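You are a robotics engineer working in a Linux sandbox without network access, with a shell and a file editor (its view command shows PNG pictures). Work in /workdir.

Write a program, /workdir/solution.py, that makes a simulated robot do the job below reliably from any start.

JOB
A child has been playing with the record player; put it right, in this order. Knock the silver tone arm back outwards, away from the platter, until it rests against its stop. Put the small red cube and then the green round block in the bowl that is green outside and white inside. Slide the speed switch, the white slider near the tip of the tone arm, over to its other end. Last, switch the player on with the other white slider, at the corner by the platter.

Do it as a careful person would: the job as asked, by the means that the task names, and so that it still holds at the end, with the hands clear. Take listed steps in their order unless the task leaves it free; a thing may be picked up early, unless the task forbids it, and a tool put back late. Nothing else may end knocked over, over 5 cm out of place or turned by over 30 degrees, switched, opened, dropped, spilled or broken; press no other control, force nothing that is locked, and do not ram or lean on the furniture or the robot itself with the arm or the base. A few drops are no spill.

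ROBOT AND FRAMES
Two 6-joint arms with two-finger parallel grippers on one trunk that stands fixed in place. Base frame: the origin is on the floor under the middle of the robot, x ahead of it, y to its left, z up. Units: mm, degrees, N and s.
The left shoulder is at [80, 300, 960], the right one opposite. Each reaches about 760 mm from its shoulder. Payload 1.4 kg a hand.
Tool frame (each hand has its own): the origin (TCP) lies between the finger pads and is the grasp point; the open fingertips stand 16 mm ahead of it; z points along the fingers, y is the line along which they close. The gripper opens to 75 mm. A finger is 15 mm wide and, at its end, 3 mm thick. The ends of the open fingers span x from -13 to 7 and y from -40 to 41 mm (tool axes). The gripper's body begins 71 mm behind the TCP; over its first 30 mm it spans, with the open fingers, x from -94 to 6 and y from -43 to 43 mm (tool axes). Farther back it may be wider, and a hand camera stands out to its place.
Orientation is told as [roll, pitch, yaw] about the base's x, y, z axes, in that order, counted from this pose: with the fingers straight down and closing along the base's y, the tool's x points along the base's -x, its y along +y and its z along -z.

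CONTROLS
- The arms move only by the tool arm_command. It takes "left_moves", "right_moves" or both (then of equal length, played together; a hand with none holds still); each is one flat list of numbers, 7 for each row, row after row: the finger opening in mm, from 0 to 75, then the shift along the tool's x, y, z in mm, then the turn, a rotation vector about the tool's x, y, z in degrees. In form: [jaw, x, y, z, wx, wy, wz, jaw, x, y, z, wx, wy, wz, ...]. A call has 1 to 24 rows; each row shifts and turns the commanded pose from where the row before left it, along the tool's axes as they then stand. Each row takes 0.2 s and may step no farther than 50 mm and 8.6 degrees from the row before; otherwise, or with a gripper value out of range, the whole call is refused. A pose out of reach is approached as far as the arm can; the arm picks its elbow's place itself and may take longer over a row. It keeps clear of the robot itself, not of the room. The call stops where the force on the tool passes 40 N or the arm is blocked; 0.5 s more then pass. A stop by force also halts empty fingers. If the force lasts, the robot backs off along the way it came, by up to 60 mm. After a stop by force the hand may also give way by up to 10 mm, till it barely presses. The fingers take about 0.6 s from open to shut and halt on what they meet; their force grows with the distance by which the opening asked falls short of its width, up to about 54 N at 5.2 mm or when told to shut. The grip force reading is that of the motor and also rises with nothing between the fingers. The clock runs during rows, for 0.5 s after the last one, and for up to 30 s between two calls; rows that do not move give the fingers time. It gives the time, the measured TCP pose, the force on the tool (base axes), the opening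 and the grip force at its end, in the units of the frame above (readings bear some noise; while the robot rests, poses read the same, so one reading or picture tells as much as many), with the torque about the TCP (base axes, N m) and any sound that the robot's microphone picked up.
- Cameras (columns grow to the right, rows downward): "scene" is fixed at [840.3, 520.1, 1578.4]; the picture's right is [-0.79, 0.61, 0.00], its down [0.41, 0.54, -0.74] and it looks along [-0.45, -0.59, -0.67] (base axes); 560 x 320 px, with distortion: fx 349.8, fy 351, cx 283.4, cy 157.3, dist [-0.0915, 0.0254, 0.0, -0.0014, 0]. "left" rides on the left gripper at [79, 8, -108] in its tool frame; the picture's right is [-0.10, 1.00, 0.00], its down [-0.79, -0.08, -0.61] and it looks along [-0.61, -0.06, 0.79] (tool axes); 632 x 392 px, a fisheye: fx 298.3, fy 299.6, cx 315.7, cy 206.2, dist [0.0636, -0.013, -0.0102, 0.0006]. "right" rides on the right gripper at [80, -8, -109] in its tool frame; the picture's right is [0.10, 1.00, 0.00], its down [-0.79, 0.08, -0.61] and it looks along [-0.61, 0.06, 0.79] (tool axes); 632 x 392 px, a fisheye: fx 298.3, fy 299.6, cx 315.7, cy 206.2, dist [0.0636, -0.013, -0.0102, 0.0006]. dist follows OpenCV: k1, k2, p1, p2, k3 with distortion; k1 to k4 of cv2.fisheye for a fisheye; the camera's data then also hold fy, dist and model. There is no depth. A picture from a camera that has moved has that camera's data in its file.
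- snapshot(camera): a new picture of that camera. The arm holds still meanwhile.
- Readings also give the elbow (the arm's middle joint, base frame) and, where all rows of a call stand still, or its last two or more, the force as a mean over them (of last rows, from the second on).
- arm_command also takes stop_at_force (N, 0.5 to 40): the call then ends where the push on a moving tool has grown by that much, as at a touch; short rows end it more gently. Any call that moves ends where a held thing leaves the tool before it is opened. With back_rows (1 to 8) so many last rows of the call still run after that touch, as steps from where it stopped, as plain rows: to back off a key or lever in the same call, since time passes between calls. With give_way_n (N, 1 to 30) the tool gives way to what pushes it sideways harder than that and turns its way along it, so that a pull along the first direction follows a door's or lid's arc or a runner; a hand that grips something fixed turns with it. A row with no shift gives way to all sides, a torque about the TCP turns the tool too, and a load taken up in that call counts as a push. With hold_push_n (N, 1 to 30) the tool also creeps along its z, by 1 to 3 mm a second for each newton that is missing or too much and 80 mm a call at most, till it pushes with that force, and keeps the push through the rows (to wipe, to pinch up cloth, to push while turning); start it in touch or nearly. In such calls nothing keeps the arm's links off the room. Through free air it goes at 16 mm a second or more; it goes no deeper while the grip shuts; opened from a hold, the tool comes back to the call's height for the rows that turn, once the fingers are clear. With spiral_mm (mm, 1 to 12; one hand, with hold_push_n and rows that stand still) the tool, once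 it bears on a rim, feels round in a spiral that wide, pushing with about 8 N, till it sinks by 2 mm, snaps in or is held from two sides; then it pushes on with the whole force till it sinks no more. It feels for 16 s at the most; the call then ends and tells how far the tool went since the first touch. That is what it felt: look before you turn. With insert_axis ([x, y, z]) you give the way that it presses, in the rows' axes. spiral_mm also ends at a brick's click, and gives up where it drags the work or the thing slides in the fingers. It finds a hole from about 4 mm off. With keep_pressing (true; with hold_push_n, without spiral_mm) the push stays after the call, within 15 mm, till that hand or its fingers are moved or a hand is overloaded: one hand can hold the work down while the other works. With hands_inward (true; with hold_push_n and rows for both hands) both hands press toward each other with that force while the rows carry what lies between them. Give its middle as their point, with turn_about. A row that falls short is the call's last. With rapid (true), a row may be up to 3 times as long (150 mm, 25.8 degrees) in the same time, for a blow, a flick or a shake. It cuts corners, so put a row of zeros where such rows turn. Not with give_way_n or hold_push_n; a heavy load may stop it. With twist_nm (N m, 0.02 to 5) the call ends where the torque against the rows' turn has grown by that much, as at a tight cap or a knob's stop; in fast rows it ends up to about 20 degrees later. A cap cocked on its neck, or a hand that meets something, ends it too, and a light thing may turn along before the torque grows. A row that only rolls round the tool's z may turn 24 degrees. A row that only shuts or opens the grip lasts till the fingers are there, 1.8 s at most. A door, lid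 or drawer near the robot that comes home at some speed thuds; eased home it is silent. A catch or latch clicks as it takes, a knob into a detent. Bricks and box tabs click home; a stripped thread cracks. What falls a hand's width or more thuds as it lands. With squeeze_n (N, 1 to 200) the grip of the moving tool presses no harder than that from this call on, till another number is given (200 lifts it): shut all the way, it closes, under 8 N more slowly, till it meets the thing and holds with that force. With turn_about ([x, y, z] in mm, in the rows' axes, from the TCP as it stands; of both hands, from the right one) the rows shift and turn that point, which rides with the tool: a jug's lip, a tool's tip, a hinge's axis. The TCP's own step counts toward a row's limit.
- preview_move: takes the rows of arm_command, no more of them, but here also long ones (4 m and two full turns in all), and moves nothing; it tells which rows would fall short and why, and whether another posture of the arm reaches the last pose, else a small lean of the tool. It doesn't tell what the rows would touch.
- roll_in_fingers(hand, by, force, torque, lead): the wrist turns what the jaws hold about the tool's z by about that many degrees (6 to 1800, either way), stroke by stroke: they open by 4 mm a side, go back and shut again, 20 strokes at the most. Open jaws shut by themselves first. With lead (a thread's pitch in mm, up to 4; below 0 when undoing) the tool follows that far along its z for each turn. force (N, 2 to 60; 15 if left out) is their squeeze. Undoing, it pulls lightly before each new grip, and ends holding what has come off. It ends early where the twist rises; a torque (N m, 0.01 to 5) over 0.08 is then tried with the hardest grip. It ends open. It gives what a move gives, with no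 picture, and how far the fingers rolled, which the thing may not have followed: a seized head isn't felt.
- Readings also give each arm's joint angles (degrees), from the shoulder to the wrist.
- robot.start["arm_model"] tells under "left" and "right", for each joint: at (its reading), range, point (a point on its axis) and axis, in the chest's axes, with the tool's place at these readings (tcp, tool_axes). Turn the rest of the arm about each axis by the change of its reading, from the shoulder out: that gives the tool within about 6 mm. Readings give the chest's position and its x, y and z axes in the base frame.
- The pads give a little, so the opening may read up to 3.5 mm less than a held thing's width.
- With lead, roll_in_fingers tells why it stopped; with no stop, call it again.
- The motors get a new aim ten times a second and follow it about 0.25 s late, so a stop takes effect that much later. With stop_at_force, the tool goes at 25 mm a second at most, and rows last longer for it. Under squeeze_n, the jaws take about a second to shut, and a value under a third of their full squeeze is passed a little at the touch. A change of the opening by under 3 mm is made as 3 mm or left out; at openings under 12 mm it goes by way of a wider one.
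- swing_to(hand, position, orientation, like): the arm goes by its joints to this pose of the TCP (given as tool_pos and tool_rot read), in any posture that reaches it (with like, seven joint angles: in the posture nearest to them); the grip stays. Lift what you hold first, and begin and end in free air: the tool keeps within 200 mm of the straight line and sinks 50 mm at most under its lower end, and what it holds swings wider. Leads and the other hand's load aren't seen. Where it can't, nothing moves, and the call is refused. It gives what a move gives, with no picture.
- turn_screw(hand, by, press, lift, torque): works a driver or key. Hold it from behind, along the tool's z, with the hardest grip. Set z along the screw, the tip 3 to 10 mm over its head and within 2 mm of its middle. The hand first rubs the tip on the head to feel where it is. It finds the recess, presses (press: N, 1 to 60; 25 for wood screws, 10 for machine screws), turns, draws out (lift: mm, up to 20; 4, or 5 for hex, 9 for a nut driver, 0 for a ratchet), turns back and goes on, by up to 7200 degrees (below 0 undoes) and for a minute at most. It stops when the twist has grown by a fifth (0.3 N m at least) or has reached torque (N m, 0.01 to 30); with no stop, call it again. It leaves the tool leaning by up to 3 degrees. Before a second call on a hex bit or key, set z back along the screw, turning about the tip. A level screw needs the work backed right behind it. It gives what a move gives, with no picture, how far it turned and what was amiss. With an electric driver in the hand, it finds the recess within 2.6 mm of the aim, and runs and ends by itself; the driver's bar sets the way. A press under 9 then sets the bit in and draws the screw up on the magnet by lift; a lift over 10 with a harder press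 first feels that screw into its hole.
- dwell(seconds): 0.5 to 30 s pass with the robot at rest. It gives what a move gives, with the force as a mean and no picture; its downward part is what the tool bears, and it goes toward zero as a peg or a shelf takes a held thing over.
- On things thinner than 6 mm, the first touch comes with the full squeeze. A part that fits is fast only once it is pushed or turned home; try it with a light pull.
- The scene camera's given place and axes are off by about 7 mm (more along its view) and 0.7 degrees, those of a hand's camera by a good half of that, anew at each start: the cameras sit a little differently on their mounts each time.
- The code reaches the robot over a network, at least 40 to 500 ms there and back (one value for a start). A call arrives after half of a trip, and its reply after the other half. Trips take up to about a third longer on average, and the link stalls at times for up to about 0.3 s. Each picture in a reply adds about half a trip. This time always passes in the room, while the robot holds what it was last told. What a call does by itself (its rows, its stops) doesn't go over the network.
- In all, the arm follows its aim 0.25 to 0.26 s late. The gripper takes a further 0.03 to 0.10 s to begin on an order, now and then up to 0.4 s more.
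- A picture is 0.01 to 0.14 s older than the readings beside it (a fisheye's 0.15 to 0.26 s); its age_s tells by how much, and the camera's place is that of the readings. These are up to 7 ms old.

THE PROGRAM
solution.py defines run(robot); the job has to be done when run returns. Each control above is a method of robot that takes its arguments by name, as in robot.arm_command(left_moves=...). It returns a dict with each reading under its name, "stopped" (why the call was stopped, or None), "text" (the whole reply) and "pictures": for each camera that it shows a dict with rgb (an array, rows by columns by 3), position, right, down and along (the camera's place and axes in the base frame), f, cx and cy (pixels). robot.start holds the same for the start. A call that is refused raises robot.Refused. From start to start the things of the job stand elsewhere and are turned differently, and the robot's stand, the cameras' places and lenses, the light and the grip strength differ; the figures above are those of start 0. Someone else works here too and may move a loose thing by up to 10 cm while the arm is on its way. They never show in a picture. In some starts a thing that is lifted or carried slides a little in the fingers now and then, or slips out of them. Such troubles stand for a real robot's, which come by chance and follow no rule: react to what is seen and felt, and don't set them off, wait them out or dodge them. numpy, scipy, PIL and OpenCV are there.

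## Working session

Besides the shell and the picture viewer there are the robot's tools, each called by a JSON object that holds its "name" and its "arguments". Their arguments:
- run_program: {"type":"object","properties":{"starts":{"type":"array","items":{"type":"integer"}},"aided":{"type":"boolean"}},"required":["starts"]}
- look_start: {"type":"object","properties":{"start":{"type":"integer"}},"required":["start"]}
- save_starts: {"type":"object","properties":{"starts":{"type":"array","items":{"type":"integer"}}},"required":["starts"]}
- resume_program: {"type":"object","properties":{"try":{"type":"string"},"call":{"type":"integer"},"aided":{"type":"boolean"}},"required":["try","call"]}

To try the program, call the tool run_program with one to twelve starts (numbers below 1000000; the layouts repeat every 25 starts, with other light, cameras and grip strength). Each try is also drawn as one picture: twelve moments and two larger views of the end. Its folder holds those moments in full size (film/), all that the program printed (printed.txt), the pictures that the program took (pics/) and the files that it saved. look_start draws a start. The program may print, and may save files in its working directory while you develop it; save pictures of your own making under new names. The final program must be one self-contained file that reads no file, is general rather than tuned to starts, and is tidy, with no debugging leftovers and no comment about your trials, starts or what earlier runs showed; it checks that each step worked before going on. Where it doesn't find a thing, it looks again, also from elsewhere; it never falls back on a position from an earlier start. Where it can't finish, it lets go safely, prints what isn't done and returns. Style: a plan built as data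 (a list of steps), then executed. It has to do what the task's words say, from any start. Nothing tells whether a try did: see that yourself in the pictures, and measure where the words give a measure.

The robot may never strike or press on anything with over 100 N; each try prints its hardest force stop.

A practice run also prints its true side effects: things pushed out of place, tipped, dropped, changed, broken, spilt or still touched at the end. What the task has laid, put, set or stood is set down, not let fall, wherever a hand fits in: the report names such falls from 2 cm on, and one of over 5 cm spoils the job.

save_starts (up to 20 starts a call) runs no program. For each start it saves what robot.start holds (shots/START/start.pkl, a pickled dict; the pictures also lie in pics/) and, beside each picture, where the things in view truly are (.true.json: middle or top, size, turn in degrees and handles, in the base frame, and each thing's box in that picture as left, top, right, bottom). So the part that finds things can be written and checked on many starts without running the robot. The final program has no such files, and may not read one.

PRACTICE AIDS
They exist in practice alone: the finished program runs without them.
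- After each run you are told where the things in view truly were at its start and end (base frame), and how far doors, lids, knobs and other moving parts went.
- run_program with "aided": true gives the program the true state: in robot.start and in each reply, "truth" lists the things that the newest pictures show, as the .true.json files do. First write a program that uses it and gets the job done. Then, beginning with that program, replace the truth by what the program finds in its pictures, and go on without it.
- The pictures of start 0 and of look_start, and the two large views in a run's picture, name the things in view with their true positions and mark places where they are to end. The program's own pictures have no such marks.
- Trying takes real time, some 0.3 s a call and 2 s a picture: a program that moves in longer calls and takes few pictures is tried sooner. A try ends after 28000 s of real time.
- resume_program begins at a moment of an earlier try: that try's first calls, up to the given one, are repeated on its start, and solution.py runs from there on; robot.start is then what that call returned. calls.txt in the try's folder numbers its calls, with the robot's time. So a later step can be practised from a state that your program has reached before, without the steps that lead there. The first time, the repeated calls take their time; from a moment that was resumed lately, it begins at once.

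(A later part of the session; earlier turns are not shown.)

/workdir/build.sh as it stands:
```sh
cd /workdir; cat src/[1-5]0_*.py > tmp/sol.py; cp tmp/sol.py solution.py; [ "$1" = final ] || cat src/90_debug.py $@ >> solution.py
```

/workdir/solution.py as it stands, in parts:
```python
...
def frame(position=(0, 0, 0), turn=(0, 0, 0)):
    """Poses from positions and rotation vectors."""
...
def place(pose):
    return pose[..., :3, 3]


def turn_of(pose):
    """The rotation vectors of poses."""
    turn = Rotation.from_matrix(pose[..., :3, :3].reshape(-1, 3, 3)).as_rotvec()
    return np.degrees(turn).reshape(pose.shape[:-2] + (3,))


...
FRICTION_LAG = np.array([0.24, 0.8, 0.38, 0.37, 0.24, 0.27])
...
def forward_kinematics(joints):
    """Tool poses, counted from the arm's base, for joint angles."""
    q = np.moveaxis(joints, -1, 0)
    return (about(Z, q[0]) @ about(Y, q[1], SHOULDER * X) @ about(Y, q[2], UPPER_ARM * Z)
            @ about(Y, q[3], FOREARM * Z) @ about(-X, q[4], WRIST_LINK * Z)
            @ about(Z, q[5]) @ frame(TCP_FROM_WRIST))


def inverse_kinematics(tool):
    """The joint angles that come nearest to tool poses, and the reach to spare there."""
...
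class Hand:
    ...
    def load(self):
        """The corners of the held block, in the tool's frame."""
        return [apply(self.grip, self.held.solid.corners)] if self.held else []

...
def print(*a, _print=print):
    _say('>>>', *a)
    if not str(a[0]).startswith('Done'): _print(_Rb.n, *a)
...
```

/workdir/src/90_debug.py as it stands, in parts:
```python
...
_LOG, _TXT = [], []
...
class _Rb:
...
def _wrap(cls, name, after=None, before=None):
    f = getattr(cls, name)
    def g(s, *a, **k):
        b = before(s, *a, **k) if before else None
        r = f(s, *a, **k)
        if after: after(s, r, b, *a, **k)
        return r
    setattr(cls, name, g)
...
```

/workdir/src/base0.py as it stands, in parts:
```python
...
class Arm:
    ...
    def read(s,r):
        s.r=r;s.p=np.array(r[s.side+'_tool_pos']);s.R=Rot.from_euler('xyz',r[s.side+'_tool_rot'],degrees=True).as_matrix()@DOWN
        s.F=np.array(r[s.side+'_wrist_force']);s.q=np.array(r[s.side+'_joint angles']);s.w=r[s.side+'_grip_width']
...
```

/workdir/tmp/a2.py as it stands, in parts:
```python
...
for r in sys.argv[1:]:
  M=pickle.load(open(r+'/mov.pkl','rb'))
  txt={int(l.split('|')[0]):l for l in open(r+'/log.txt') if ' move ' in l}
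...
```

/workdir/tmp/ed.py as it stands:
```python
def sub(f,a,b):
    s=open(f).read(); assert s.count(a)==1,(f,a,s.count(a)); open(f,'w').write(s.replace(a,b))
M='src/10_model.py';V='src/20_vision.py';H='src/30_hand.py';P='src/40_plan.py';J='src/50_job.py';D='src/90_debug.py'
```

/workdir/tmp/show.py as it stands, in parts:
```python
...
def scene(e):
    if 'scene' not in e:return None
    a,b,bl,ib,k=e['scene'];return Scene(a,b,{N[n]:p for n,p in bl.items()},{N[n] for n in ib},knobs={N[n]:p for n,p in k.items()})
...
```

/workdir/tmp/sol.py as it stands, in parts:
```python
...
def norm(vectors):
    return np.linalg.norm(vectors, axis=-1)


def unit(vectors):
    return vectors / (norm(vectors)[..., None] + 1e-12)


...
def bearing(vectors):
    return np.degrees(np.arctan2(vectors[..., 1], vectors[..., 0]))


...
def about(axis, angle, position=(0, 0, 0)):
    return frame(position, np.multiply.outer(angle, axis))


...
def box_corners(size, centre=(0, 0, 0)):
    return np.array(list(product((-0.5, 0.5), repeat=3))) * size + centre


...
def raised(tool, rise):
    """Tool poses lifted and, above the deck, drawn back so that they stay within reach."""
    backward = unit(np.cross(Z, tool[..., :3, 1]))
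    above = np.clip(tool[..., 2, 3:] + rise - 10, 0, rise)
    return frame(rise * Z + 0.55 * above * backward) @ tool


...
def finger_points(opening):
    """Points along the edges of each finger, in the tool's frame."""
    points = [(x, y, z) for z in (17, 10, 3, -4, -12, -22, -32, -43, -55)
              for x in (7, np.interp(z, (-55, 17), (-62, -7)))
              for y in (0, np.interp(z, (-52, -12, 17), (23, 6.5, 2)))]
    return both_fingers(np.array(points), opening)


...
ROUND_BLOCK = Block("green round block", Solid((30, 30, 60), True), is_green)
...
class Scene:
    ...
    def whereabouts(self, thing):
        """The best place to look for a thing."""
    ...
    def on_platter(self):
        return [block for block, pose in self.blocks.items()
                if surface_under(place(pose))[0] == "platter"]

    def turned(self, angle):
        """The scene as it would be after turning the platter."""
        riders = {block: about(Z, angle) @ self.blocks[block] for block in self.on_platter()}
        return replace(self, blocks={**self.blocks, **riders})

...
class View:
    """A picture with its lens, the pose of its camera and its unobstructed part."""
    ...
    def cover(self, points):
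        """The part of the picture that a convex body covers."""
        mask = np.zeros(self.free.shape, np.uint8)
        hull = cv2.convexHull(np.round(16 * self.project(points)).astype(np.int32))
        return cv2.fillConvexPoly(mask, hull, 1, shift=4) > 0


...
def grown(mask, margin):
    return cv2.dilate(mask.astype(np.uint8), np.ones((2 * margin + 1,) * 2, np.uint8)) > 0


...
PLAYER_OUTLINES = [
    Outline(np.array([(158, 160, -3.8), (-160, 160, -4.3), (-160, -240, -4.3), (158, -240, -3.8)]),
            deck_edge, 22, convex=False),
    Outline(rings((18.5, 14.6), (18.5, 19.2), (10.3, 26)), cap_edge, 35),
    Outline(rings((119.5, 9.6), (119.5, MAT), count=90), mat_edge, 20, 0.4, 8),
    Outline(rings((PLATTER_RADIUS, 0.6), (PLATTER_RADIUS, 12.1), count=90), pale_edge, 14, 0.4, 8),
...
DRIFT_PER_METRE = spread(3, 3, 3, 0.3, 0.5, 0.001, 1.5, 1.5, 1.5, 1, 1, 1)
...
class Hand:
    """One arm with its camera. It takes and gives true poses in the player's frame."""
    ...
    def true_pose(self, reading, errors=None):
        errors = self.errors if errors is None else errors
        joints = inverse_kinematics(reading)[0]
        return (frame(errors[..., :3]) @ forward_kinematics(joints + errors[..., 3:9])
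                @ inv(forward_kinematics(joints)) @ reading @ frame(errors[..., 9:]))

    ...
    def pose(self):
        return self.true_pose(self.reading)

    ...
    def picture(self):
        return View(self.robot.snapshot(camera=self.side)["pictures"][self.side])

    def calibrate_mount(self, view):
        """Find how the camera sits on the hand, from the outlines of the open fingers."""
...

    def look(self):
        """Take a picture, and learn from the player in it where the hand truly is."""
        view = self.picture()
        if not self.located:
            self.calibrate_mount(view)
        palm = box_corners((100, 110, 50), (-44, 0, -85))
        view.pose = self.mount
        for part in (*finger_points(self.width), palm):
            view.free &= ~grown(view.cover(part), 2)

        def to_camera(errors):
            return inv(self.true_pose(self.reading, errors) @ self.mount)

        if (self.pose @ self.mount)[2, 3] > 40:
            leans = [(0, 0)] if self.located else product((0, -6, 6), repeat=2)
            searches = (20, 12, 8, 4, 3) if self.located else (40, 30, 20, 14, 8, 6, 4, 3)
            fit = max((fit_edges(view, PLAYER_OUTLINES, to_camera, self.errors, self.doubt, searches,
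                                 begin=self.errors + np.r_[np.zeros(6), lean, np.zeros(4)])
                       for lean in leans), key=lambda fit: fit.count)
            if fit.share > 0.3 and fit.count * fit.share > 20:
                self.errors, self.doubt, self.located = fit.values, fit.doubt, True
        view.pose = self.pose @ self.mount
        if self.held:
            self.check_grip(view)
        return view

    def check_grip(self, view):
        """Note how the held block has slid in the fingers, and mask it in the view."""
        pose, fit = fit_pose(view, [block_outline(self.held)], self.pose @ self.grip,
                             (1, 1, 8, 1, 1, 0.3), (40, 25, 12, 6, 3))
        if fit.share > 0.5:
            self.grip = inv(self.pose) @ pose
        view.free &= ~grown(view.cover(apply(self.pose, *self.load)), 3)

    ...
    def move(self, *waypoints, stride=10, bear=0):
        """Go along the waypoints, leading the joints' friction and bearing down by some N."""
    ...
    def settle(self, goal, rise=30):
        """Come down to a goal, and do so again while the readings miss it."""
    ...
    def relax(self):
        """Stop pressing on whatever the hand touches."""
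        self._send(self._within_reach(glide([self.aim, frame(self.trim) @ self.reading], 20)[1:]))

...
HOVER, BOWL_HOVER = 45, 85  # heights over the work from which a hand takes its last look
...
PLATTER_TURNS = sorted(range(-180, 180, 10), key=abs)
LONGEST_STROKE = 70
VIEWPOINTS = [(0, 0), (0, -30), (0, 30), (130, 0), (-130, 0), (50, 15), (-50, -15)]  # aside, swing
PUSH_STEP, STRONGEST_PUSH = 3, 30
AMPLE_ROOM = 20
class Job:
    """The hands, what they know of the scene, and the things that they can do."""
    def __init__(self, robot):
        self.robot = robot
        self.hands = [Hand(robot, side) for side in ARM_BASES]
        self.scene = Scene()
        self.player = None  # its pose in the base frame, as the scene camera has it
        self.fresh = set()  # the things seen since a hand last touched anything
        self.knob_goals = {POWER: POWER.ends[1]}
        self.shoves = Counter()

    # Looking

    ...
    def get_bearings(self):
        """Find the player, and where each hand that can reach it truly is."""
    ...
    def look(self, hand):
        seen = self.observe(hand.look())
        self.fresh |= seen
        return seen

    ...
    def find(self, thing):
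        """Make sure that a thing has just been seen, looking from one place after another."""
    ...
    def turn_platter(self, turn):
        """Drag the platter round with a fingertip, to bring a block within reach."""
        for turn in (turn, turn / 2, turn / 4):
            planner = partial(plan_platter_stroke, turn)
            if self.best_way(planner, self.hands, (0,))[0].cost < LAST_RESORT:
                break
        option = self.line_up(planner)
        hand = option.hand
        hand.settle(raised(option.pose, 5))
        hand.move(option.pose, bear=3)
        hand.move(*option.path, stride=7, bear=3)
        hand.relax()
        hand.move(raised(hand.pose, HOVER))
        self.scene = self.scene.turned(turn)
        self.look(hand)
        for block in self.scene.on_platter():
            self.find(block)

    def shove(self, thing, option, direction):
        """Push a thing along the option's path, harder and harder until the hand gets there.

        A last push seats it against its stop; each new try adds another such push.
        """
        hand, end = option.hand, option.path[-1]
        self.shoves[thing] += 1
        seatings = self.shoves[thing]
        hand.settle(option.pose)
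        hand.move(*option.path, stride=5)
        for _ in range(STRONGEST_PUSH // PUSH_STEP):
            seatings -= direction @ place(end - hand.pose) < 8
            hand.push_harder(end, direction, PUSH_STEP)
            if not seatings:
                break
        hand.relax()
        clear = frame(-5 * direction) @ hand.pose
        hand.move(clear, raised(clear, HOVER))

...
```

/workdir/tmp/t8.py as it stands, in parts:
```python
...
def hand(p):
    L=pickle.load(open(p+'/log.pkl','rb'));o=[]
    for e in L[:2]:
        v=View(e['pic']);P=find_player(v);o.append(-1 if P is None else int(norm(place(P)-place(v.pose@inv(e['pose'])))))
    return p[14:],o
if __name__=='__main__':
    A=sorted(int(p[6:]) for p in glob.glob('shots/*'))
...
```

View /workdir/tmp/m0.png

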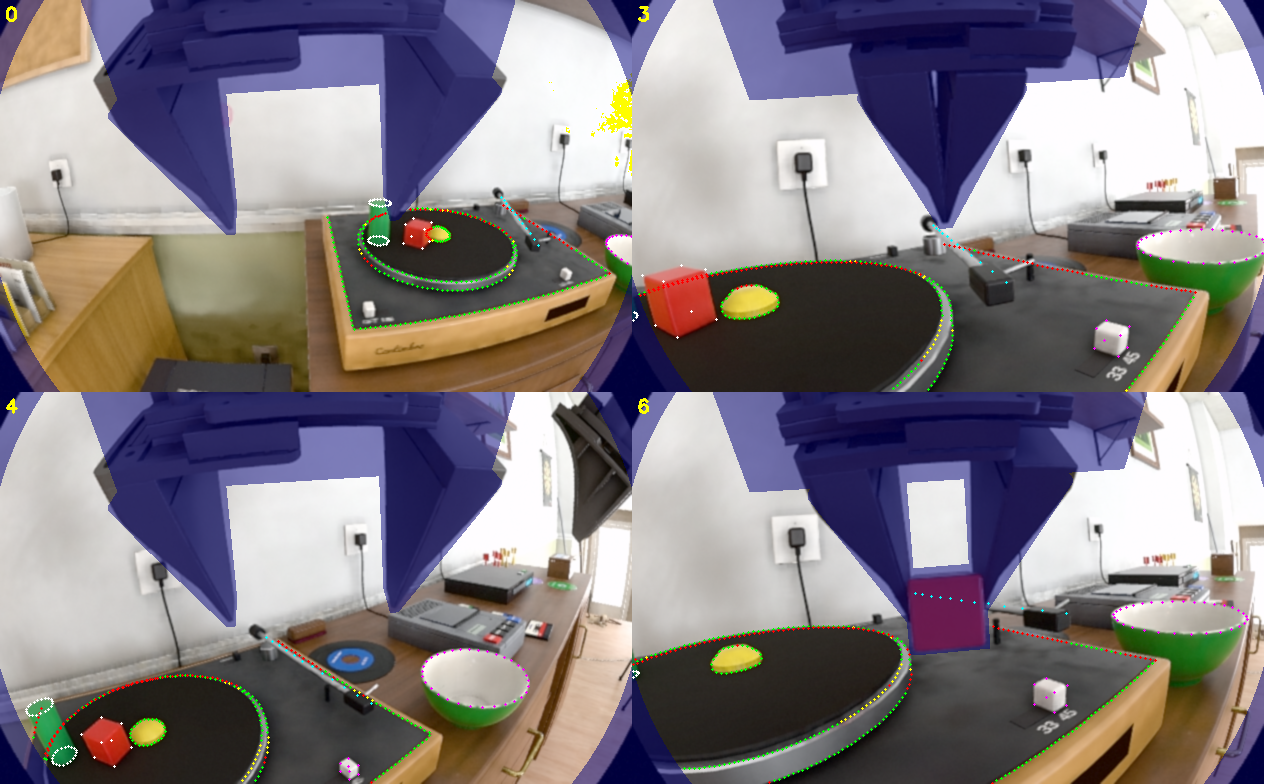

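```bash
cd /workdir && cat > tmp/play.py <<'E'
import sys;sys.path.insert(0,'.')
import pickle,glob
from solution import *
from builtins import print
from scipy.optimize import least_squares
np.set_printoptions(precision=2,suppress=True,linewidth=200)
def data(r,side):
    M=[m for m in pickle.load(open(r+'/mov.pkl','rb')) if m[1]==side];L=[e for e in pickle.load(open(r+'/log.pkl','rb')) if e['side']==side]
    out=[]
    for e in L:
        P=[m for m in M if m[0]<e['n']]
        if not P or (e['pose'][2,3]<40):continue
        last=[m for m in P if len(m[3])][-1];q=inverse_kinematics(e['reading'])[0]
        hist=np.array([inverse_kinematics(P[0][2][1])[0]]+[inverse_kinematics(m[4])[0] for m in P])
        out.append((q,inverse_kinematics(last[3][-1])[0]-q,hist,e['tool']))
    return out
def state(hist,w):
    s=np.zeros(6)
    for d in np.diff(hist,axis=0):s=np.clip(s+d,-w,w)
    return s
def fit(D,kind):
    q=np.array([d[0] for d in D]);T=np.array([d[3] for d in D]);lag=np.array([d[1] for d in D])
    def res(x,prior=True):
        w=np.zeros(6);w[[0,4,5]]=x[9:12]
        ex=0 if kind=='none' else -np.array([state(d[2],np.abs(w)) for d in D]) if kind=='play' else -w*lag/FRICTION_LAG if kind=='spring' else -w*np.tanh(4*lag/FRICTION_LAG)
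        P=frame(x[:3])@forward_kinematics(q+x[3:9]+ex)@frame(x[12:])
        r=np.c_[place(P)-place(T),3*turn_of(P@inv(T))]
        return np.r_[r.ravel(),x[3:9]/3,x[9:12],x[12:]/3] if prior else r
    x0=np.r_[place(T[0])-place(forward_kinematics(q[0])),np.zeros(6),[.3]*3,0,0,0]
    x=least_squares(res,x0).x;r=res(x,False);return x,np.sqrt((r[:,:3]**2).sum(1).mean()),r
if __name__=='__main__':
  for r in sorted(glob.glob('runs/01[018]*')):
    for side in('left','right'):
        D=data(r,side)
        if len(D)<9:continue
        o=[]
        for k in('none','play','spring','tanh'):
            x,e,_=fit(D,k);o+=[k,'%.1f'%e]+([x[9:12]] if k=='play' else [])
        print(r[5:].replace('_start',':'),side[0],len(D),*o)
E
python3 tmp/play.py
```

```text
010:2 l 11 none 1.7 play 1.5 [0.12 0.21 0.04] spring 1.5 tanh 1.5
010:2 r 12 none 1.9 play 1.1 [0.2  0.13 0.05] spring 1.4 tanh 1.4
010:4 l 10 none 1.6 play 1.2 [0.13 0.04 0.05] spring 1.4 tanh 1.3
010:4 r 10 none 2.0 play 1.4 [0.22 0.11 0.  ] spring 1.4 tanh 1.4
010:6 r 11 none 1.9 play 1.1 [0.22 0.17 0.  ] spring 1.2 tanh 1.2
010:7 l 14 none 2.0 play 1.4 [0.22 0.08 0.06] spring 1.7 tanh 1.7
010:8 l 15 none 1.8 play 1.2 [0.16 0.   0.04] spring 1.4 tanh 1.2
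010:9 l 17 none 1.6 play 1.2 [ 0.13 -0.    0.09] spring 1.3 tanh 1.3
011:10 l 9 none 1.4 play 1.0 [0.15 0.02 0.15] spring 1.0 tanh 1.0
011:10 r 13 none 1.8 play 1.2 [ 0.19  0.15 -0.  ] spring 1.3 tanh 1.2
011:11 l 9 none 1.3 play 1.0 [0.12 0.12 0.02] spring 1.1 tanh 1.1
011:11 r 10 none 1.8 play 1.1 [0.18 0.08 0.  ] spring 1.4 tanh 1.3
011:12 l 21 none 1.6 play 1.1 [ 0.15  0.03 -0.  ] spring 1.2 tanh 1.2
011:12 r 9 none 1.7 play 1.0 [0.22 0.1  0.02] spring 1.0 tanh 1.0
011:13 l 9 none 1.4 play 1.3 [0.09 0.08 0.06] spring 1.3 tanh 1.3
011:13 r 14 none 1.6 play 0.9 [ 0.2   0.16 -0.  ] spring 1.0 tanh 1.1
011:14 l 17 none 1.7 play 1.2 [0.14 0.03 0.05] spring 1.2 tanh 1.2
011:14 r 16 none 2.0 play 1.2 [0.2  0.17 0.  ] spring 1.3 tanh 1.2
011:15 r 22 none 1.9 play 1.5 [ 0.14  0.23 -0.  ] spring 1.7 tanh 1.7
018:109 l 137 none 1.1 play 0.7 [0.12 0.03 0.01] spring 0.8 tanh 0.8
018:109 r 14 none 1.7 play 1.2 [0.15 0.09 0.07] spring 1.4 tanh 1.4
018:112 l 16 none 1.3 play 0.9 [ 0.15  0.02 -0.  ] spring 0.9 tanh 1.1
018:112 r 15 none 1.6 play 1.0 [ 0.15  0.08 -0.  ] spring 1.1 tanh 1.1
018:203 r 15 none 1.8 play 1.4 [0.15 0.   0.05] spring 1.5 tanh 1.4
018:217 l 12 none 6.0 play 4.6 [0.47 0.   0.  ] spring 5.6 tanh 5.4
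018:217 r 11 none 1.6 play 0.9 [0.2  0.15 0.01] spring 1.3 tanh 1.0
018:309 l 12 none 1.6 play 1.0 [0.16 0.13 0.08] spring 1.1 tanh 1.1
018:309 r 13 none 1.7 play 1.1 [ 0.19  0.15 -0.01] spring 1.3 tanh 1.2
```

```bash
cd /workdir && cat > tmp/x.py <<'E'
from play import *
np.set_printoptions(precision=1)
D=data('runs/018_start217','left');x,e,r=fit(D,'none');print(x)
for d,ri in zip(D,r):print(d[0],d[1],(d[2][-1]-d[2][-2])[0].round(1),ri)
E
python3 tmp/x.py; sed -n 13,36p runs/018_start217/log.txt | cut -c1-150
```

```text
[-614.8  183.1   60.6    2.4   -2.9   -0.7   10.6   -1.5   -0.4    0.     0.     0.    -1.5   -2.1   -9.8]
[-29.9  35.1  56.3  29.7  -0.2   2.3] [-0.1  0.7 -0.1 -0.4 -0.4  0.5] -29.6 [-3.5 -2.8 -1.   0.2  1.2 -1.7]
[-29.7  42.1  53.6  25.8  -1.    2.3] [-0.1  0.8 -0.6 -0.3 -0.3 -0.3] 0.1 [-0.9 -3.6  0.2  0.3  1.1 -1.4]
[-33.4  39.4  26.5  67.5   1.2   0.3] [ 0.1 -0.7  0.6 -0.2 -0.3  0.4] 4.4 [ 2.7  9.5  0.2 -0.3 -0.4  1.9]
[-11.1  48.   38.9  40.  -14.2  15.2] [ 0.   1.  -0.8 -0.3 -0.2  0.1] 22.3 [ 7.1  6.9  1.8  1.2 -0.4  2.2]
[-33.   40.   58.3  26.4   2.7  -0. ] [-0.3 -1.   0.2 -0.6  0.3 -0.4] -21.6 [-1.4 -3.5  1.2 -0.1  0.2 -1.8]
[-34.8  39.   59.9  27.    2.8  -0.9] [-0.2 -1.   0.1  0.  -0.3 -0.2] -1.8 [-1.9 -3.6  1.7  0.   0.6 -2. ]
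[-11.3  39.9  39.4  46.1   0.7   0.6] [-0.3  0.8 -0.7  0.5  0.1  0.3] -10.9 [-0.9 -0.2 -1.3  1.2 -0.1  1.2]
[-10.3  47.2  36.5  41.6   1.6   0.3] [-0.   0.7 -0.3 -0.7  0.7 -0.1] 1.0 [ 5.   6.1  1.7  2.6 -1.4  2.9]
[-32.9  34.1  62.6  28.4   3.4  -0.1] [-0.2 -1.2  0.4 -0.5 -0.1  0. ] -23.0 [-2.9 -2.9  0.  -0.1  0.3 -1.9]
[-10.1  39.2  30.   83.9   1.3  -0.2] [-0.3  1.  -1.1  0.8 -0.   0.1] -9.4 [ 0.6  0.2 -0.9 -0.2  0.5  1.7]
[-8.8 28.  68.8 48.6  4.7 -5.8] [ 0.3 -1.   0.3 -0.2  0.1 -0.2] 1.3 [-4.3 -6.9 -2.4 -0.6  2.1 -1.3]
[-9.4 39.1 30.5 84.4  0.9  0.2] [-0.3  0.9 -1.1  0.5  0.2  0.1] 3.2 [ 0.4  0.8 -1.1 -0.2  0.3  2. ]
8|17    sees red[-13.8,41.5,29.9]y46 up1.00 speed-145.6
8|17 plan plan_tone_arm_push cost 4.3 turn 0 l[-69.6,-105.4,34.2]h-30 t52 0.7s
9|22   move l [-69.6,-105.4,34.2]h-30 t52 miss [1.3,1.8,1.0] F[-5.0,2.4,0.0] w0.0
11|29   move l [-90.4,-189.1,34.2]h-30 t52 miss [6.2,15.9,-3.2] F[-6.8,7.1,0.6] w0.0
12|32   push miss [1.5,10.9,-7.6] [0.5,-0.0,0.9] F[6.0,0.2,1.2] w0.0
13|34   push miss [-1.0,8.7,-6.9] [-0.6,0.4,-0.3] F[7.0,3.2,-0.3] w0.0
14|36   push miss [-1.8,9.1,-6.0] [-0.1,1.6,-0.5] F[-2.9,12.5,-2.5] w0.0
15|39   push miss [-2.1,7.4,-5.6] [0.1,1.5,-0.5] F[-3.1,16.8,-1.4] w0.0
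16|41   push miss [-0.4,7.1,-5.2] [0.7,1.5,-0.1] F[-6.7,22.2,-0.7] w0.0
17|44   relax [-89.4,-172.6,27.2]h-29 t50 F[-0.1,1.6,0.8] w0.0
18|48   move l [-111.0,-155.6,72.2]h-29 t50 miss [-4.2,-5.3,-3.4] F[5.9,-5.7,0.1] w0.0
19|50   move l [-167.0,-85.4,185.2]h-31 t40 miss [0.1,-0.2,1.2] F[-2.0,0.9,-2.0] w75.1
20|50  look#4 l [-177.9,-93.8,185.3]h-32 t39 d [-11.1,-8.2,-1.1] 1.2 112 0.51
20|50    sees arm-0.4 bowl[-140.4,-375.7,-3.2] gre[0.8,96.9,44.8]y90 up1.00 red[-14.4,41.0,29.8]y45 up1.00 speed-145.3
20|50 >>> Done: knock the tone arm back to its stop.
20|50 plan plan_grasp cost 9.9 turn 0 l[-17.0,42.5,41.8]h-31 t48 0.8s
21|56   move l [-38.2,55.2,86.8]h-31 t48 miss [-1.3,1.4,-1.5] F[-7.7,0.5,-2.1] w44.9
22|56  look#5 l [-41.9,53.4,86.6]h-31 t48 d [-2.4,-3.3,1.3] 0.4 164 0.47
22|56    sees gre[0.0,97.4,44.9]y7 up1.00 red[-14.0,40.3,29.2]y44 up1.00 speed-148.1
22|56 plan plan_grasp cost 9.0 turn 0 l[-16.6,41.9,41.2]h-32 t48 0.8s
23|61   move l [-16.6,41.9,41.2]h-32 t48 miss [-0.6,0.2,0.2] F[-8.7,2.7,-1.1] w44.9
24|62   jaws 0 [-14.6,41.1,41.8]h-31 t48 F[2.9,0.1,2.2] w29.3
25|65   move l [-28.6,49.7,71.8]h-31 t48 miss [-0.3,-0.5,-5.4] F[7.5,-2.8,1.1] w29.6
25|65 plan plan_deck_drop cost 5.3 turn 0 l[-110.2,-129.7,24.7]h-30 t49 0.3s
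```

```bash
cd /workdir && cat > src/97_probe.py <<'E'

def _run(robot):
    j = Job(robot); j.get_bearings(); h = j.hands[0]; Q = []
    def go(q):
        h.move(h.true_pose(forward_kinematics(np.array(q, float))), stride=20); j.look(h); Q.append((_Rb.last['left_joint angles'], h.joints, h.pose))
    for q1 in (-12, -16, -15, -14, -13, -12, -10, -11, -12, -13): go((q1, 39, 35, 58, 0, 0))
    for q3 in (28, 35, 42, 49, 56, 63): go((-13, 39 - (q3 - 35) * .6, q3, 58 - (q3 - 35) * .4, 0, 0))
    for q1 in (-17, -16, -15, -13): go((q1, 22.2, 63, 46.8, 0, 0))
    pickle.dump(Q, open('q.pkl', 'wb'))
E
sh build.sh src/97_probe.py
```

```text
(no output)
```

{"name": "run_program", "arguments": {"starts": [217], "aided": true}}

```text
start 217: the program ran to its end; ended at 46 s after 44 calls; force stops 0; side effects: none; picture: runs/019_start217/film.png
truly, at the start (base frame, mm): record player tone arm middle [740.0, -83.0, 891.0], turned to 22.0 degrees (shut 0.0, open 47.0); cube block middle [690.0, 131.0, 893.0], turned 44.0 degrees; cereal bowl middle [555.0, -282.0, 827.0], turned 174.0 degrees; round block middle [706.0, 187.0, 908.0], turned 131.0 degrees; record player speed switch middle [560.0, -53.0, 867.0], slid to 16.0 (shut 0.0, open 16.0); record player power switch middle [567.0, 233.0, 867.0], slid to 0.0 (shut 0.0, open 16.0); cassette recorder record button middle [587.0, -427.0, 851.0], slid to -0.0 (shut 0.0, open 3.0); cassette recorder rewind button middle [586.0, -457.0, 851.0], slid to -0.0 (shut 0.0, open 3.0); cassette recorder play button middle [585.0, -487.0, 851.0], slid to -0.0 (shut 0.0, open 3.0); cassette recorder stop button middle [585.0, -517.0, 851.0], slid to -0.0 (shut 0.0, open 3.0); cassette recorder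 eject button middle [584.0, -547.0, 851.0], slid to -0.0 (shut 0.0, open 3.0); cassette recorder middle [690.0, -490.0, 821.0], turned -91.0 degrees; cassette recorder lid middle [704.0, -490.0, 852.0], turned to 0.4 degrees (shut 0.0, open 95.0); sideboard tape top drawer middle [666.0, -386.0, 654.0], slid to 0.0 (shut 0.0, open 350.0); record player platter middle [704.0, 90.0, 871.0], turned to -0.0 degrees (shut 0.0, open 360.0); record player middle [703.0, 50.0, 838.0], turned -91.0 degrees
truly, at the end (base frame, mm): record player tone arm middle [740.0, -83.0, 891.0], turned to 22.0 degrees (shut 0.0, open 47.0); cube block middle [690.0, 131.0, 893.0], turned 44.0 degrees; cereal bowl middle [555.0, -282.0, 827.0], turned 174.0 degrees; round block middle [706.0, 187.0, 908.0], turned 131.0 degrees; record player speed switch middle [560.0, -53.0, 867.0], slid to 16.0 (shut 0.0, open 16.0); record player power switch middle [567.0, 233.0, 867.0], slid to 0.0 (shut 0.0, open 16.0); record player platter middle [704.0, 90.0, 871.0], turned to -0.0 degrees (shut 0.0, open 360.0); record player middle [703.0, 50.0, 838.0], turned -91.0 degrees; cassette recorder record button middle [587.0, -427.0, 851.0], slid to -0.0 (shut 0.0, open 3.0); cassette recorder rewind button middle [586.0, -457.0, 851.0], slid to -0.0 (shut 0.0, open 3.0); cassette recorder play button middle [585.0, -487.0, 851.0], slid to -0.0 (shut 0.0, open 3.0); cassette recorder stop button middle [585.0, -517.0, 851.0], slid to -0.0 (shut 0.0, open 3.0); cassette recorder eject button middle [584.0, -547.0, 851.0], slid to -0.0 (shut 0.0, open 3.0); cassette recorder lid middle [704.0, -490.0, 852.0], turned to 0.4 degrees (shut 0.0, open 95.0); record player cue lever middle [835.0, -68.0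, 867.0], slid to 0.0 (shut 0.0, open 16.0); cassette recorder middle [690.0, -490.0, 821.0], turned -91.0 degrees
truly, parts that move: record player tone arm turns from 0 (shut) to 47 (open) degrees: 22 at the start, 22 to 22 on the way, 22 at the end; record player speed switch slides from 0 (shut) to 16 (open) mm: 16 at the start, 16 to 16 on the way, 16 at the end; record player power switch slides from 0 (shut) to 16 (open) mm: 0 at the start, 0 to 0 on the way, 0 at the end; cassette recorder record button slides from 0 (shut) to 3 (open) mm: -0 at the start, -0 to -0 on the way, -0 at the end; cassette recorder rewind button slides from 0 (shut) to 3 (open) mm: -0 at the start, -0 to -0 on the way, -0 at the end; cassette recorder play button slides from 0 (shut) to 3 (open) mm: -0 at the start, -0 to -0 on the way, -0 at the end; cassette recorder stop button slides from 0 (shut) to 3 (open) mm: -0 at the start, -0 to -0 on the way, -0 at the end; cassette recorder eject button slides from 0 (shut) to 3 (open) mm: -0 at the start, -0 to -0 on the way, -0 at the end
44 pics 22 cpu 10
```

```bash
cd /workdir && cat > tmp/x.py <<'E'
from play import *
np.set_printoptions(precision=2)
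Q=pickle.load(open('runs/019_start217/q.pkl','rb'));P=about(Z,-1.3,(704,90,863))
for r,q,T in Q:print(q[:4],np.round(r[0]-q[0],1),inverse_kinematics(frame((-60,-300,-960))@P@T)[0]-q)
E
python3 tmp/x.py
```

```text
[-12.08  39.38  34.54  58.38] 24.2 [ 0.16  5.66 -9.   10.32 -1.31 -0.93]
[-15.99  38.81  35.7   57.39] 32.0 [ 0.35  5.11 -7.44  9.14 -1.14 -0.95]
[-14.95  39.    35.19  57.82] 30.0 [ 0.11  5.04 -7.45  9.18 -1.39 -0.88]
[-13.93  38.97  34.81  58.31] 27.8 [ 0.    5.1  -7.59  9.29 -1.43 -0.88]
[-12.96  39.09  34.58  58.13] 26.0 [-0.04  5.06 -7.56  9.28 -1.38 -0.86]
[-11.82  38.9   35.02  57.88] 23.6 [-0.08  5.04 -7.46  9.25 -1.34 -0.87]
[-10.08  39.01  34.93  58.15] 20.1 [-0.09  4.99 -7.48  9.3  -1.39 -0.94]
[-11.21  38.89  35.67  57.34] 22.4 [ 0.11  4.85 -7.15  9.06 -0.97 -1.04]
[-12.2   38.95  35.74  57.61] 24.4 [ 0.16  4.69 -6.87  8.87 -1.2  -1.07]
[-13.05  38.96  34.92  58.12] 26.1 [ 0.2   4.67 -6.81  8.92 -1.18 -0.98]
[-12.63  42.91  28.71  60.27] 25.2 [-0.04  5.26 -8.21  9.92 -1.57 -0.89]
[-13.37  39.57  34.62  58.51] 26.8 [ 0.15  4.6  -6.53  8.65 -1.07 -0.98]
[-13.15  35.52  41.03  56.06] 26.3 [ 0.26  4.4  -5.78  7.82 -0.9  -1.19]
[-13.11  31.22  48.16  53.22] 26.2 [ 0.52  4.28 -5.23  7.1  -0.45 -1.43]
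[-13.05  26.77  55.36  50.37] 26.1 [ 0.68  4.44 -5.23  6.97 -0.75 -1.21]
[-12.99  22.43  62.74  47.23] 26.0 [ 0.84  4.55 -5.25  6.97 -1.01 -1.03]
[-17.21  22.26  62.91  47.03] 34.4 [ 1.25  4.64 -5.38  7.11 -1.02 -0.85]
[-16.06  22.16  63.3   46.65] 32.2 [ 1.14  4.93 -5.87  7.42 -1.34 -0.73]
[-15.05  22.22  63.32  47.06] 30.0 [ 1.09  5.02 -6.17  7.62 -1.39 -0.7 ]
[-13.    22.16  62.81  46.83] 26.0 [ 0.97  5.18 -6.54  7.92 -1.32 -0.82]
```

```bash
cd /workdir && export OMP_NUM_THREADS=1 OPENBLAS_NUM_THREADS=1; cat > tmp/t9.py <<'E'
import sys;sys.path.insert(0,'.');A=sys.argv[1:];sys.argv[1:]=['1']
from t7 import *
def one(a):
    p,size=a;L=pickle.load(open(p+'/log.pkl','rb'))[:34];rng=np.random.default_rng(0);out=[]
    for i,e in enumerate(L):
        if i<2 or i%2:continue
        h=Hand.__new__(Hand);h.reading,h.width,h.mount,h.held=e['reading'],e['width'],e['mount'],None;_,h.errors,h.doubt=e['before']
        h.errors=h.errors+np.r_[size*unit(rng.normal(size=3)*(1,1,.5)),np.zeros(9)]
        h.located=True;h.side=e['side'];h.picture=lambda:View(e['pic']);S._Rb.snap=dict(pictures={h.side:None});h.look();S._LOG.clear()
        out.append((norm(place(h.pose)-place(e['tool'])),p[5:].replace('_start',':')+'#%d'%i))
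    return out
if __name__=='__main__':
    for size in map(float,A):
        with Pool(2) as P:o=sum(P.map(one,[(r,size) for r in sorted(glob.glob('runs/01[018]*'))],1),[])
        d=np.array([x[0] for x in o]);print(size,len(d),np.percentile(d,[50,90]).round(1),(d>4).sum(),[(int(x),t) for x,t in o if x>4][:8])
E
sh build.sh; python3 tmp/t9.py 15 30
cat > tmp/x.py <<'E'
from ed import *
s=open(H).read();i=s.index('    def look(self)');j=s.index('    def check_grip')
s=s[:i]+'''    def locate(self, view):
        """Learn from the player in a view where the hand truly is; search widely if need be."""
        def to_camera(errors):
            return inv(self.true_pose(self.reading, errors) @ self.mount)

        fit_player = partial(fit_edges, view, PLAYER_OUTLINES, to_camera, self.errors)
        fit = fit_player(self.doubt, (20, 12, 8, 4, 3))
        for lean in product((0, -6, 6), repeat=2):
            if not self.located or fit.share < (0.4 if any(lean) else 0.6):
                wide = fit_player(self.doubt + 4 * DRIFT_PER_METRE, (40, 30, 20, 14, 8, 6, 4, 3),
                                  begin=self.errors + np.r_[np.zeros(6), lean, np.zeros(4)])
                fit = wide if wide.count > 1.05 * fit.count else fit
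        if fit.share > 0.3 and fit.count * fit.share > 20:
            self.errors, self.doubt, self.located = fit.values, fit.doubt, True

    def look(self):
        """Take a picture, with the hand itself masked and the camera's true pose."""
        view = self.picture()
        if not self.located:
            self.calibrate_mount(view)
        palm = box_corners((100, 110, 50), (-44, 0, -85))
        view.pose = self.mount
        for part in (*finger_points(self.width), palm):
            view.free &= ~grown(view.cover(part), 2)
        if (self.pose @ self.mount)[2, 3] > 40:
            self.locate(view)
        view.pose = self.pose @ self.mount
        if self.held:
            self.check_grip(view)
        return view

'''+s[j:]
open(H,'w').write(s)
sub(J,'''        hand.move(option.pose, bear=3)
        hand.move(*option.path, stride=7, bear=3)
        hand.relax()
        hand.move(raised(hand.pose, HOVER))
        self.scene = self.scene.turned(turn)
        self.look(hand)
        for block in self.scene.on_platter():
            self.find(block)
''','''        hand.move(option.pose, bear=self.drag_force)
        hand.move(*option.path, stride=7, bear=self.drag_force)
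        hand.relax()
        hand.move(raised(hand.pose, HOVER))
        self.scene = self.scene.turned(turn)
        due = {block: bearing(self.scene.whereabouts(block)) for block in self.scene.on_platter()}
        self.look(hand)
        for block, angle in due.items():
            self.find(block)
            lag = (angle - bearing(self.scene.whereabouts(block)) + 180) % 360 - 180
            if lag / turn > 0.4:  # the fingertip has skidded
                self.drag_force = min(self.drag_force + 2 / len(due), HARDEST_DRAG)
''')
sub(J,'LONGEST_STROKE = 70\n','LONGEST_STROKE = 70\nLIGHTEST_DRAG, HARDEST_DRAG = 4, 12\n')
sub(J,'''        self.shoves = Counter()
''','''        self.shoves = Counter()
        self.drag_force = LIGHTEST_DRAG
''')
sub(J,'''        hand.settle(option.pose)
        hand.move(*option.path, stride=5)''','''        near = 6 + 0.08 * norm(place(end - option.pose))
        hand.settle(option.pose)
        hand.move(*option.path, stride=5)''')
sub(J,'place(end - hand.pose) < 8','place(end - hand.pose) < near')
E
python3 tmp/x.py; sh build.sh; python3 tmp/t9.py 0 15 30; grep -n 'look#[0-3] \|move' runs/018_start203/log.txt | head -8
```

```text
2:3|6  look#0 l [-540.3,347.2,176.5]h37 t42 d [4.0,0.1,13.5] 1.9 82 0.73
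4:4|6  look#1 r [-109.9,-507.4,164.7]h-23 t43 d [0.0,0.0,0.0] 0.0 17 0.94
6:6|16   move r [-81.9,-52.2,170.6]h38 t32 miss [0.4,-0.9,-2.3] F[-5.6,-0.5,-5.0] w74.9
7:7|16  look#2 r [-80.0,-55.4,176.2]h38 t29 d [1.5,-2.3,8.0] 3.5 218 0.73
10:8|22   move r [-82.8,-99.9,82.0]h0 t24 miss [0.2,0.0,0.5] F[-2.9,0.3,0.3] w0.0
11:9|22  look#3 r [-84.0,-95.6,82.2]h1 t24 d [-1.5,4.3,-0.2] 0.7 253 0.63
14:10|28   move r [-58.1,-100.1,37.0]h0 t24 miss [0.3,-0.1,-1.6] F[-0.2,1.3,0.3] w0.0
15:12|37   move r [-83.4,-196.0,37.0]h0 t24 miss [1.2,6.5,2.0] F[4.2,1.2,-0.3] w0.0multiprocessing.pool.RemoteTraceback: 
"""
Traceback (most recent call last):
  File "/workdir/tmp/t9.py", line 9, in one
    h.located=True;h.side=e['side'];h.picture=lambda:View(e['pic']);S._Rb.snap=dict(pictures={h.side:None});h.look();S._LOG.clear()
                                                                                                            ~~~~~~^^
  File "/workdir/solution.py", line 1507, in g
    if after: after(s, r, b, *a, **k)
              ~~~~~^^^^^^^^^^^^^^^^^^
  File "/workdir/solution.py", line 1519, in _looked
    _LOG.append(dict(n=_Rb.n, side=h.side, pic=_Rb.snap['pictures'][h.side], truth=_Rb.snap.get('truth'), free=np.packbits(v.free), pose=v.pose, reading=h.reading, width=h.width, mount=h.mount, before=b, tool=h.pose, held=h.held and h.held.name, grip=h.grip))
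                                                                                                                                                                                                                                                           ^^^^^^
AttributeError: 'Hand' object has no attribute 'grip'
"""

The above exception was the direct cause of the following exception:

Traceback (most recent call last):
  File "/workdir/tmp/t9.py", line 14, in <module>
    with Pool(2) as P:o=sum(P.map(one,[(r,size) for r in sorted(glob.glob('runs/01[018]*'))],1),[])
                            ~~~~~^^^^^^^^^^^^^^^^^^^^^^^^^^^^^^^^^^^^^^^^^^^^^^^^^^^^^^^^^^^^^^
AttributeError: 'Hand' object has no attribute 'grip'
multiprocessing.pool.RemoteTraceback: 
"""
Traceback (most recent call last):
  File "/workdir/tmp/t9.py", line 9, in one
    h.located=True;h.side=e['side'];h.picture=lambda:View(e['pic']);S._Rb.snap=dict(pictures={h.side:None});h.look();S._LOG.clear()
                                                                                                            ~~~~~~^^
  File "/workdir/solution.py", line 1519, in g
    if after: after(s, r, b, *a, **k)
              ~~~~~^^^^^^^^^^^^^^^^^^
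  File "/workdir/solution.py", line 1531, in _looked
    _LOG.append(dict(n=_Rb.n, side=h.side, pic=_Rb.snap['pictures'][h.side], truth=_Rb.snap.get('truth'), free=np.packbits(v.free), pose=v.pose, reading=h.reading, width=h.width, mount=h.mount, before=b, tool=h.pose, held=h.held and h.held.name, grip=h.grip))
                                                                                                                                                                                                                                                           ^^^^^^
AttributeError: 'Hand' object has no attribute 'grip'
"""

The above exception was the direct cause of the following exception:

Traceback (most recent call last):
  File "/workdir/tmp/t9.py", line 14, in <module>
    with Pool(2) as P:o=sum(P.map(one,[(r,size) for r in sorted(glob.glob('runs/01[018]*'))],1),[])
                            ~~~~~^^^^^^^^^^^^^^^^^^^^^^^^^^^^^^^^^^^^^^^^^^^^^^^^^^^^^^^^^^^^^^
AttributeError: 'Hand' object has no attribute 'grip'
```

```bash
cd /workdir && export OMP_NUM_THREADS=1 OPENBLAS_NUM_THREADS=1; sed -i 's/h.located=True;/h.located=True;h.grip=None;/' tmp/t9.py; python3 tmp/t9.py 0 15 30 2>&1 | tail -5
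```

```text
0.0 208 [0.  0.1] 0 []
15.0 208 [0.9 2.8] 12 [(4, '010:4#14'), (4, '010:7#6'), (7, '010:8#16'), (8, '010:9#18'), (5, '011:10#16'), (5, '011:12#14'), (4, '011:14#4'), (5, '011:14#10')]
30.0 208 [0.6 4.3] 23 [(5, '010:2#18'), (6, '010:6#14'), (5, '010:7#16'), (29, '010:8#8'), (13, '010:8#16'), (7, '010:9#18'), (4, '010:9#20'), (6, '011:10#16')]
```

```bash
cd /workdir && cat > src/96_lying.py <<'E'

_J = []; _done = set(); _now = [None]
_wrap(Job, '__init__', lambda j, r, b, rb: _J.append(j))
_wrap(Job, 'pick_up', None, lambda j, block, hands: _now.__setitem__(0, block))
def _tip(h, o):
    if o == 0 and _now[0] is ROUND_BLOCK and not _done:
        _done.add(1); T = h.pose; d = T[:3, 1] * -np.sign(T[:3, 1] @ place(T))
        h.move(frame(42 * d) @ T, stride=3); h.move(raised(h.pose, 45))
_wrap(Hand, 'set_jaws', None, _tip)
E
sh build.sh src/96_lying.py
```

```text
(no output)
```

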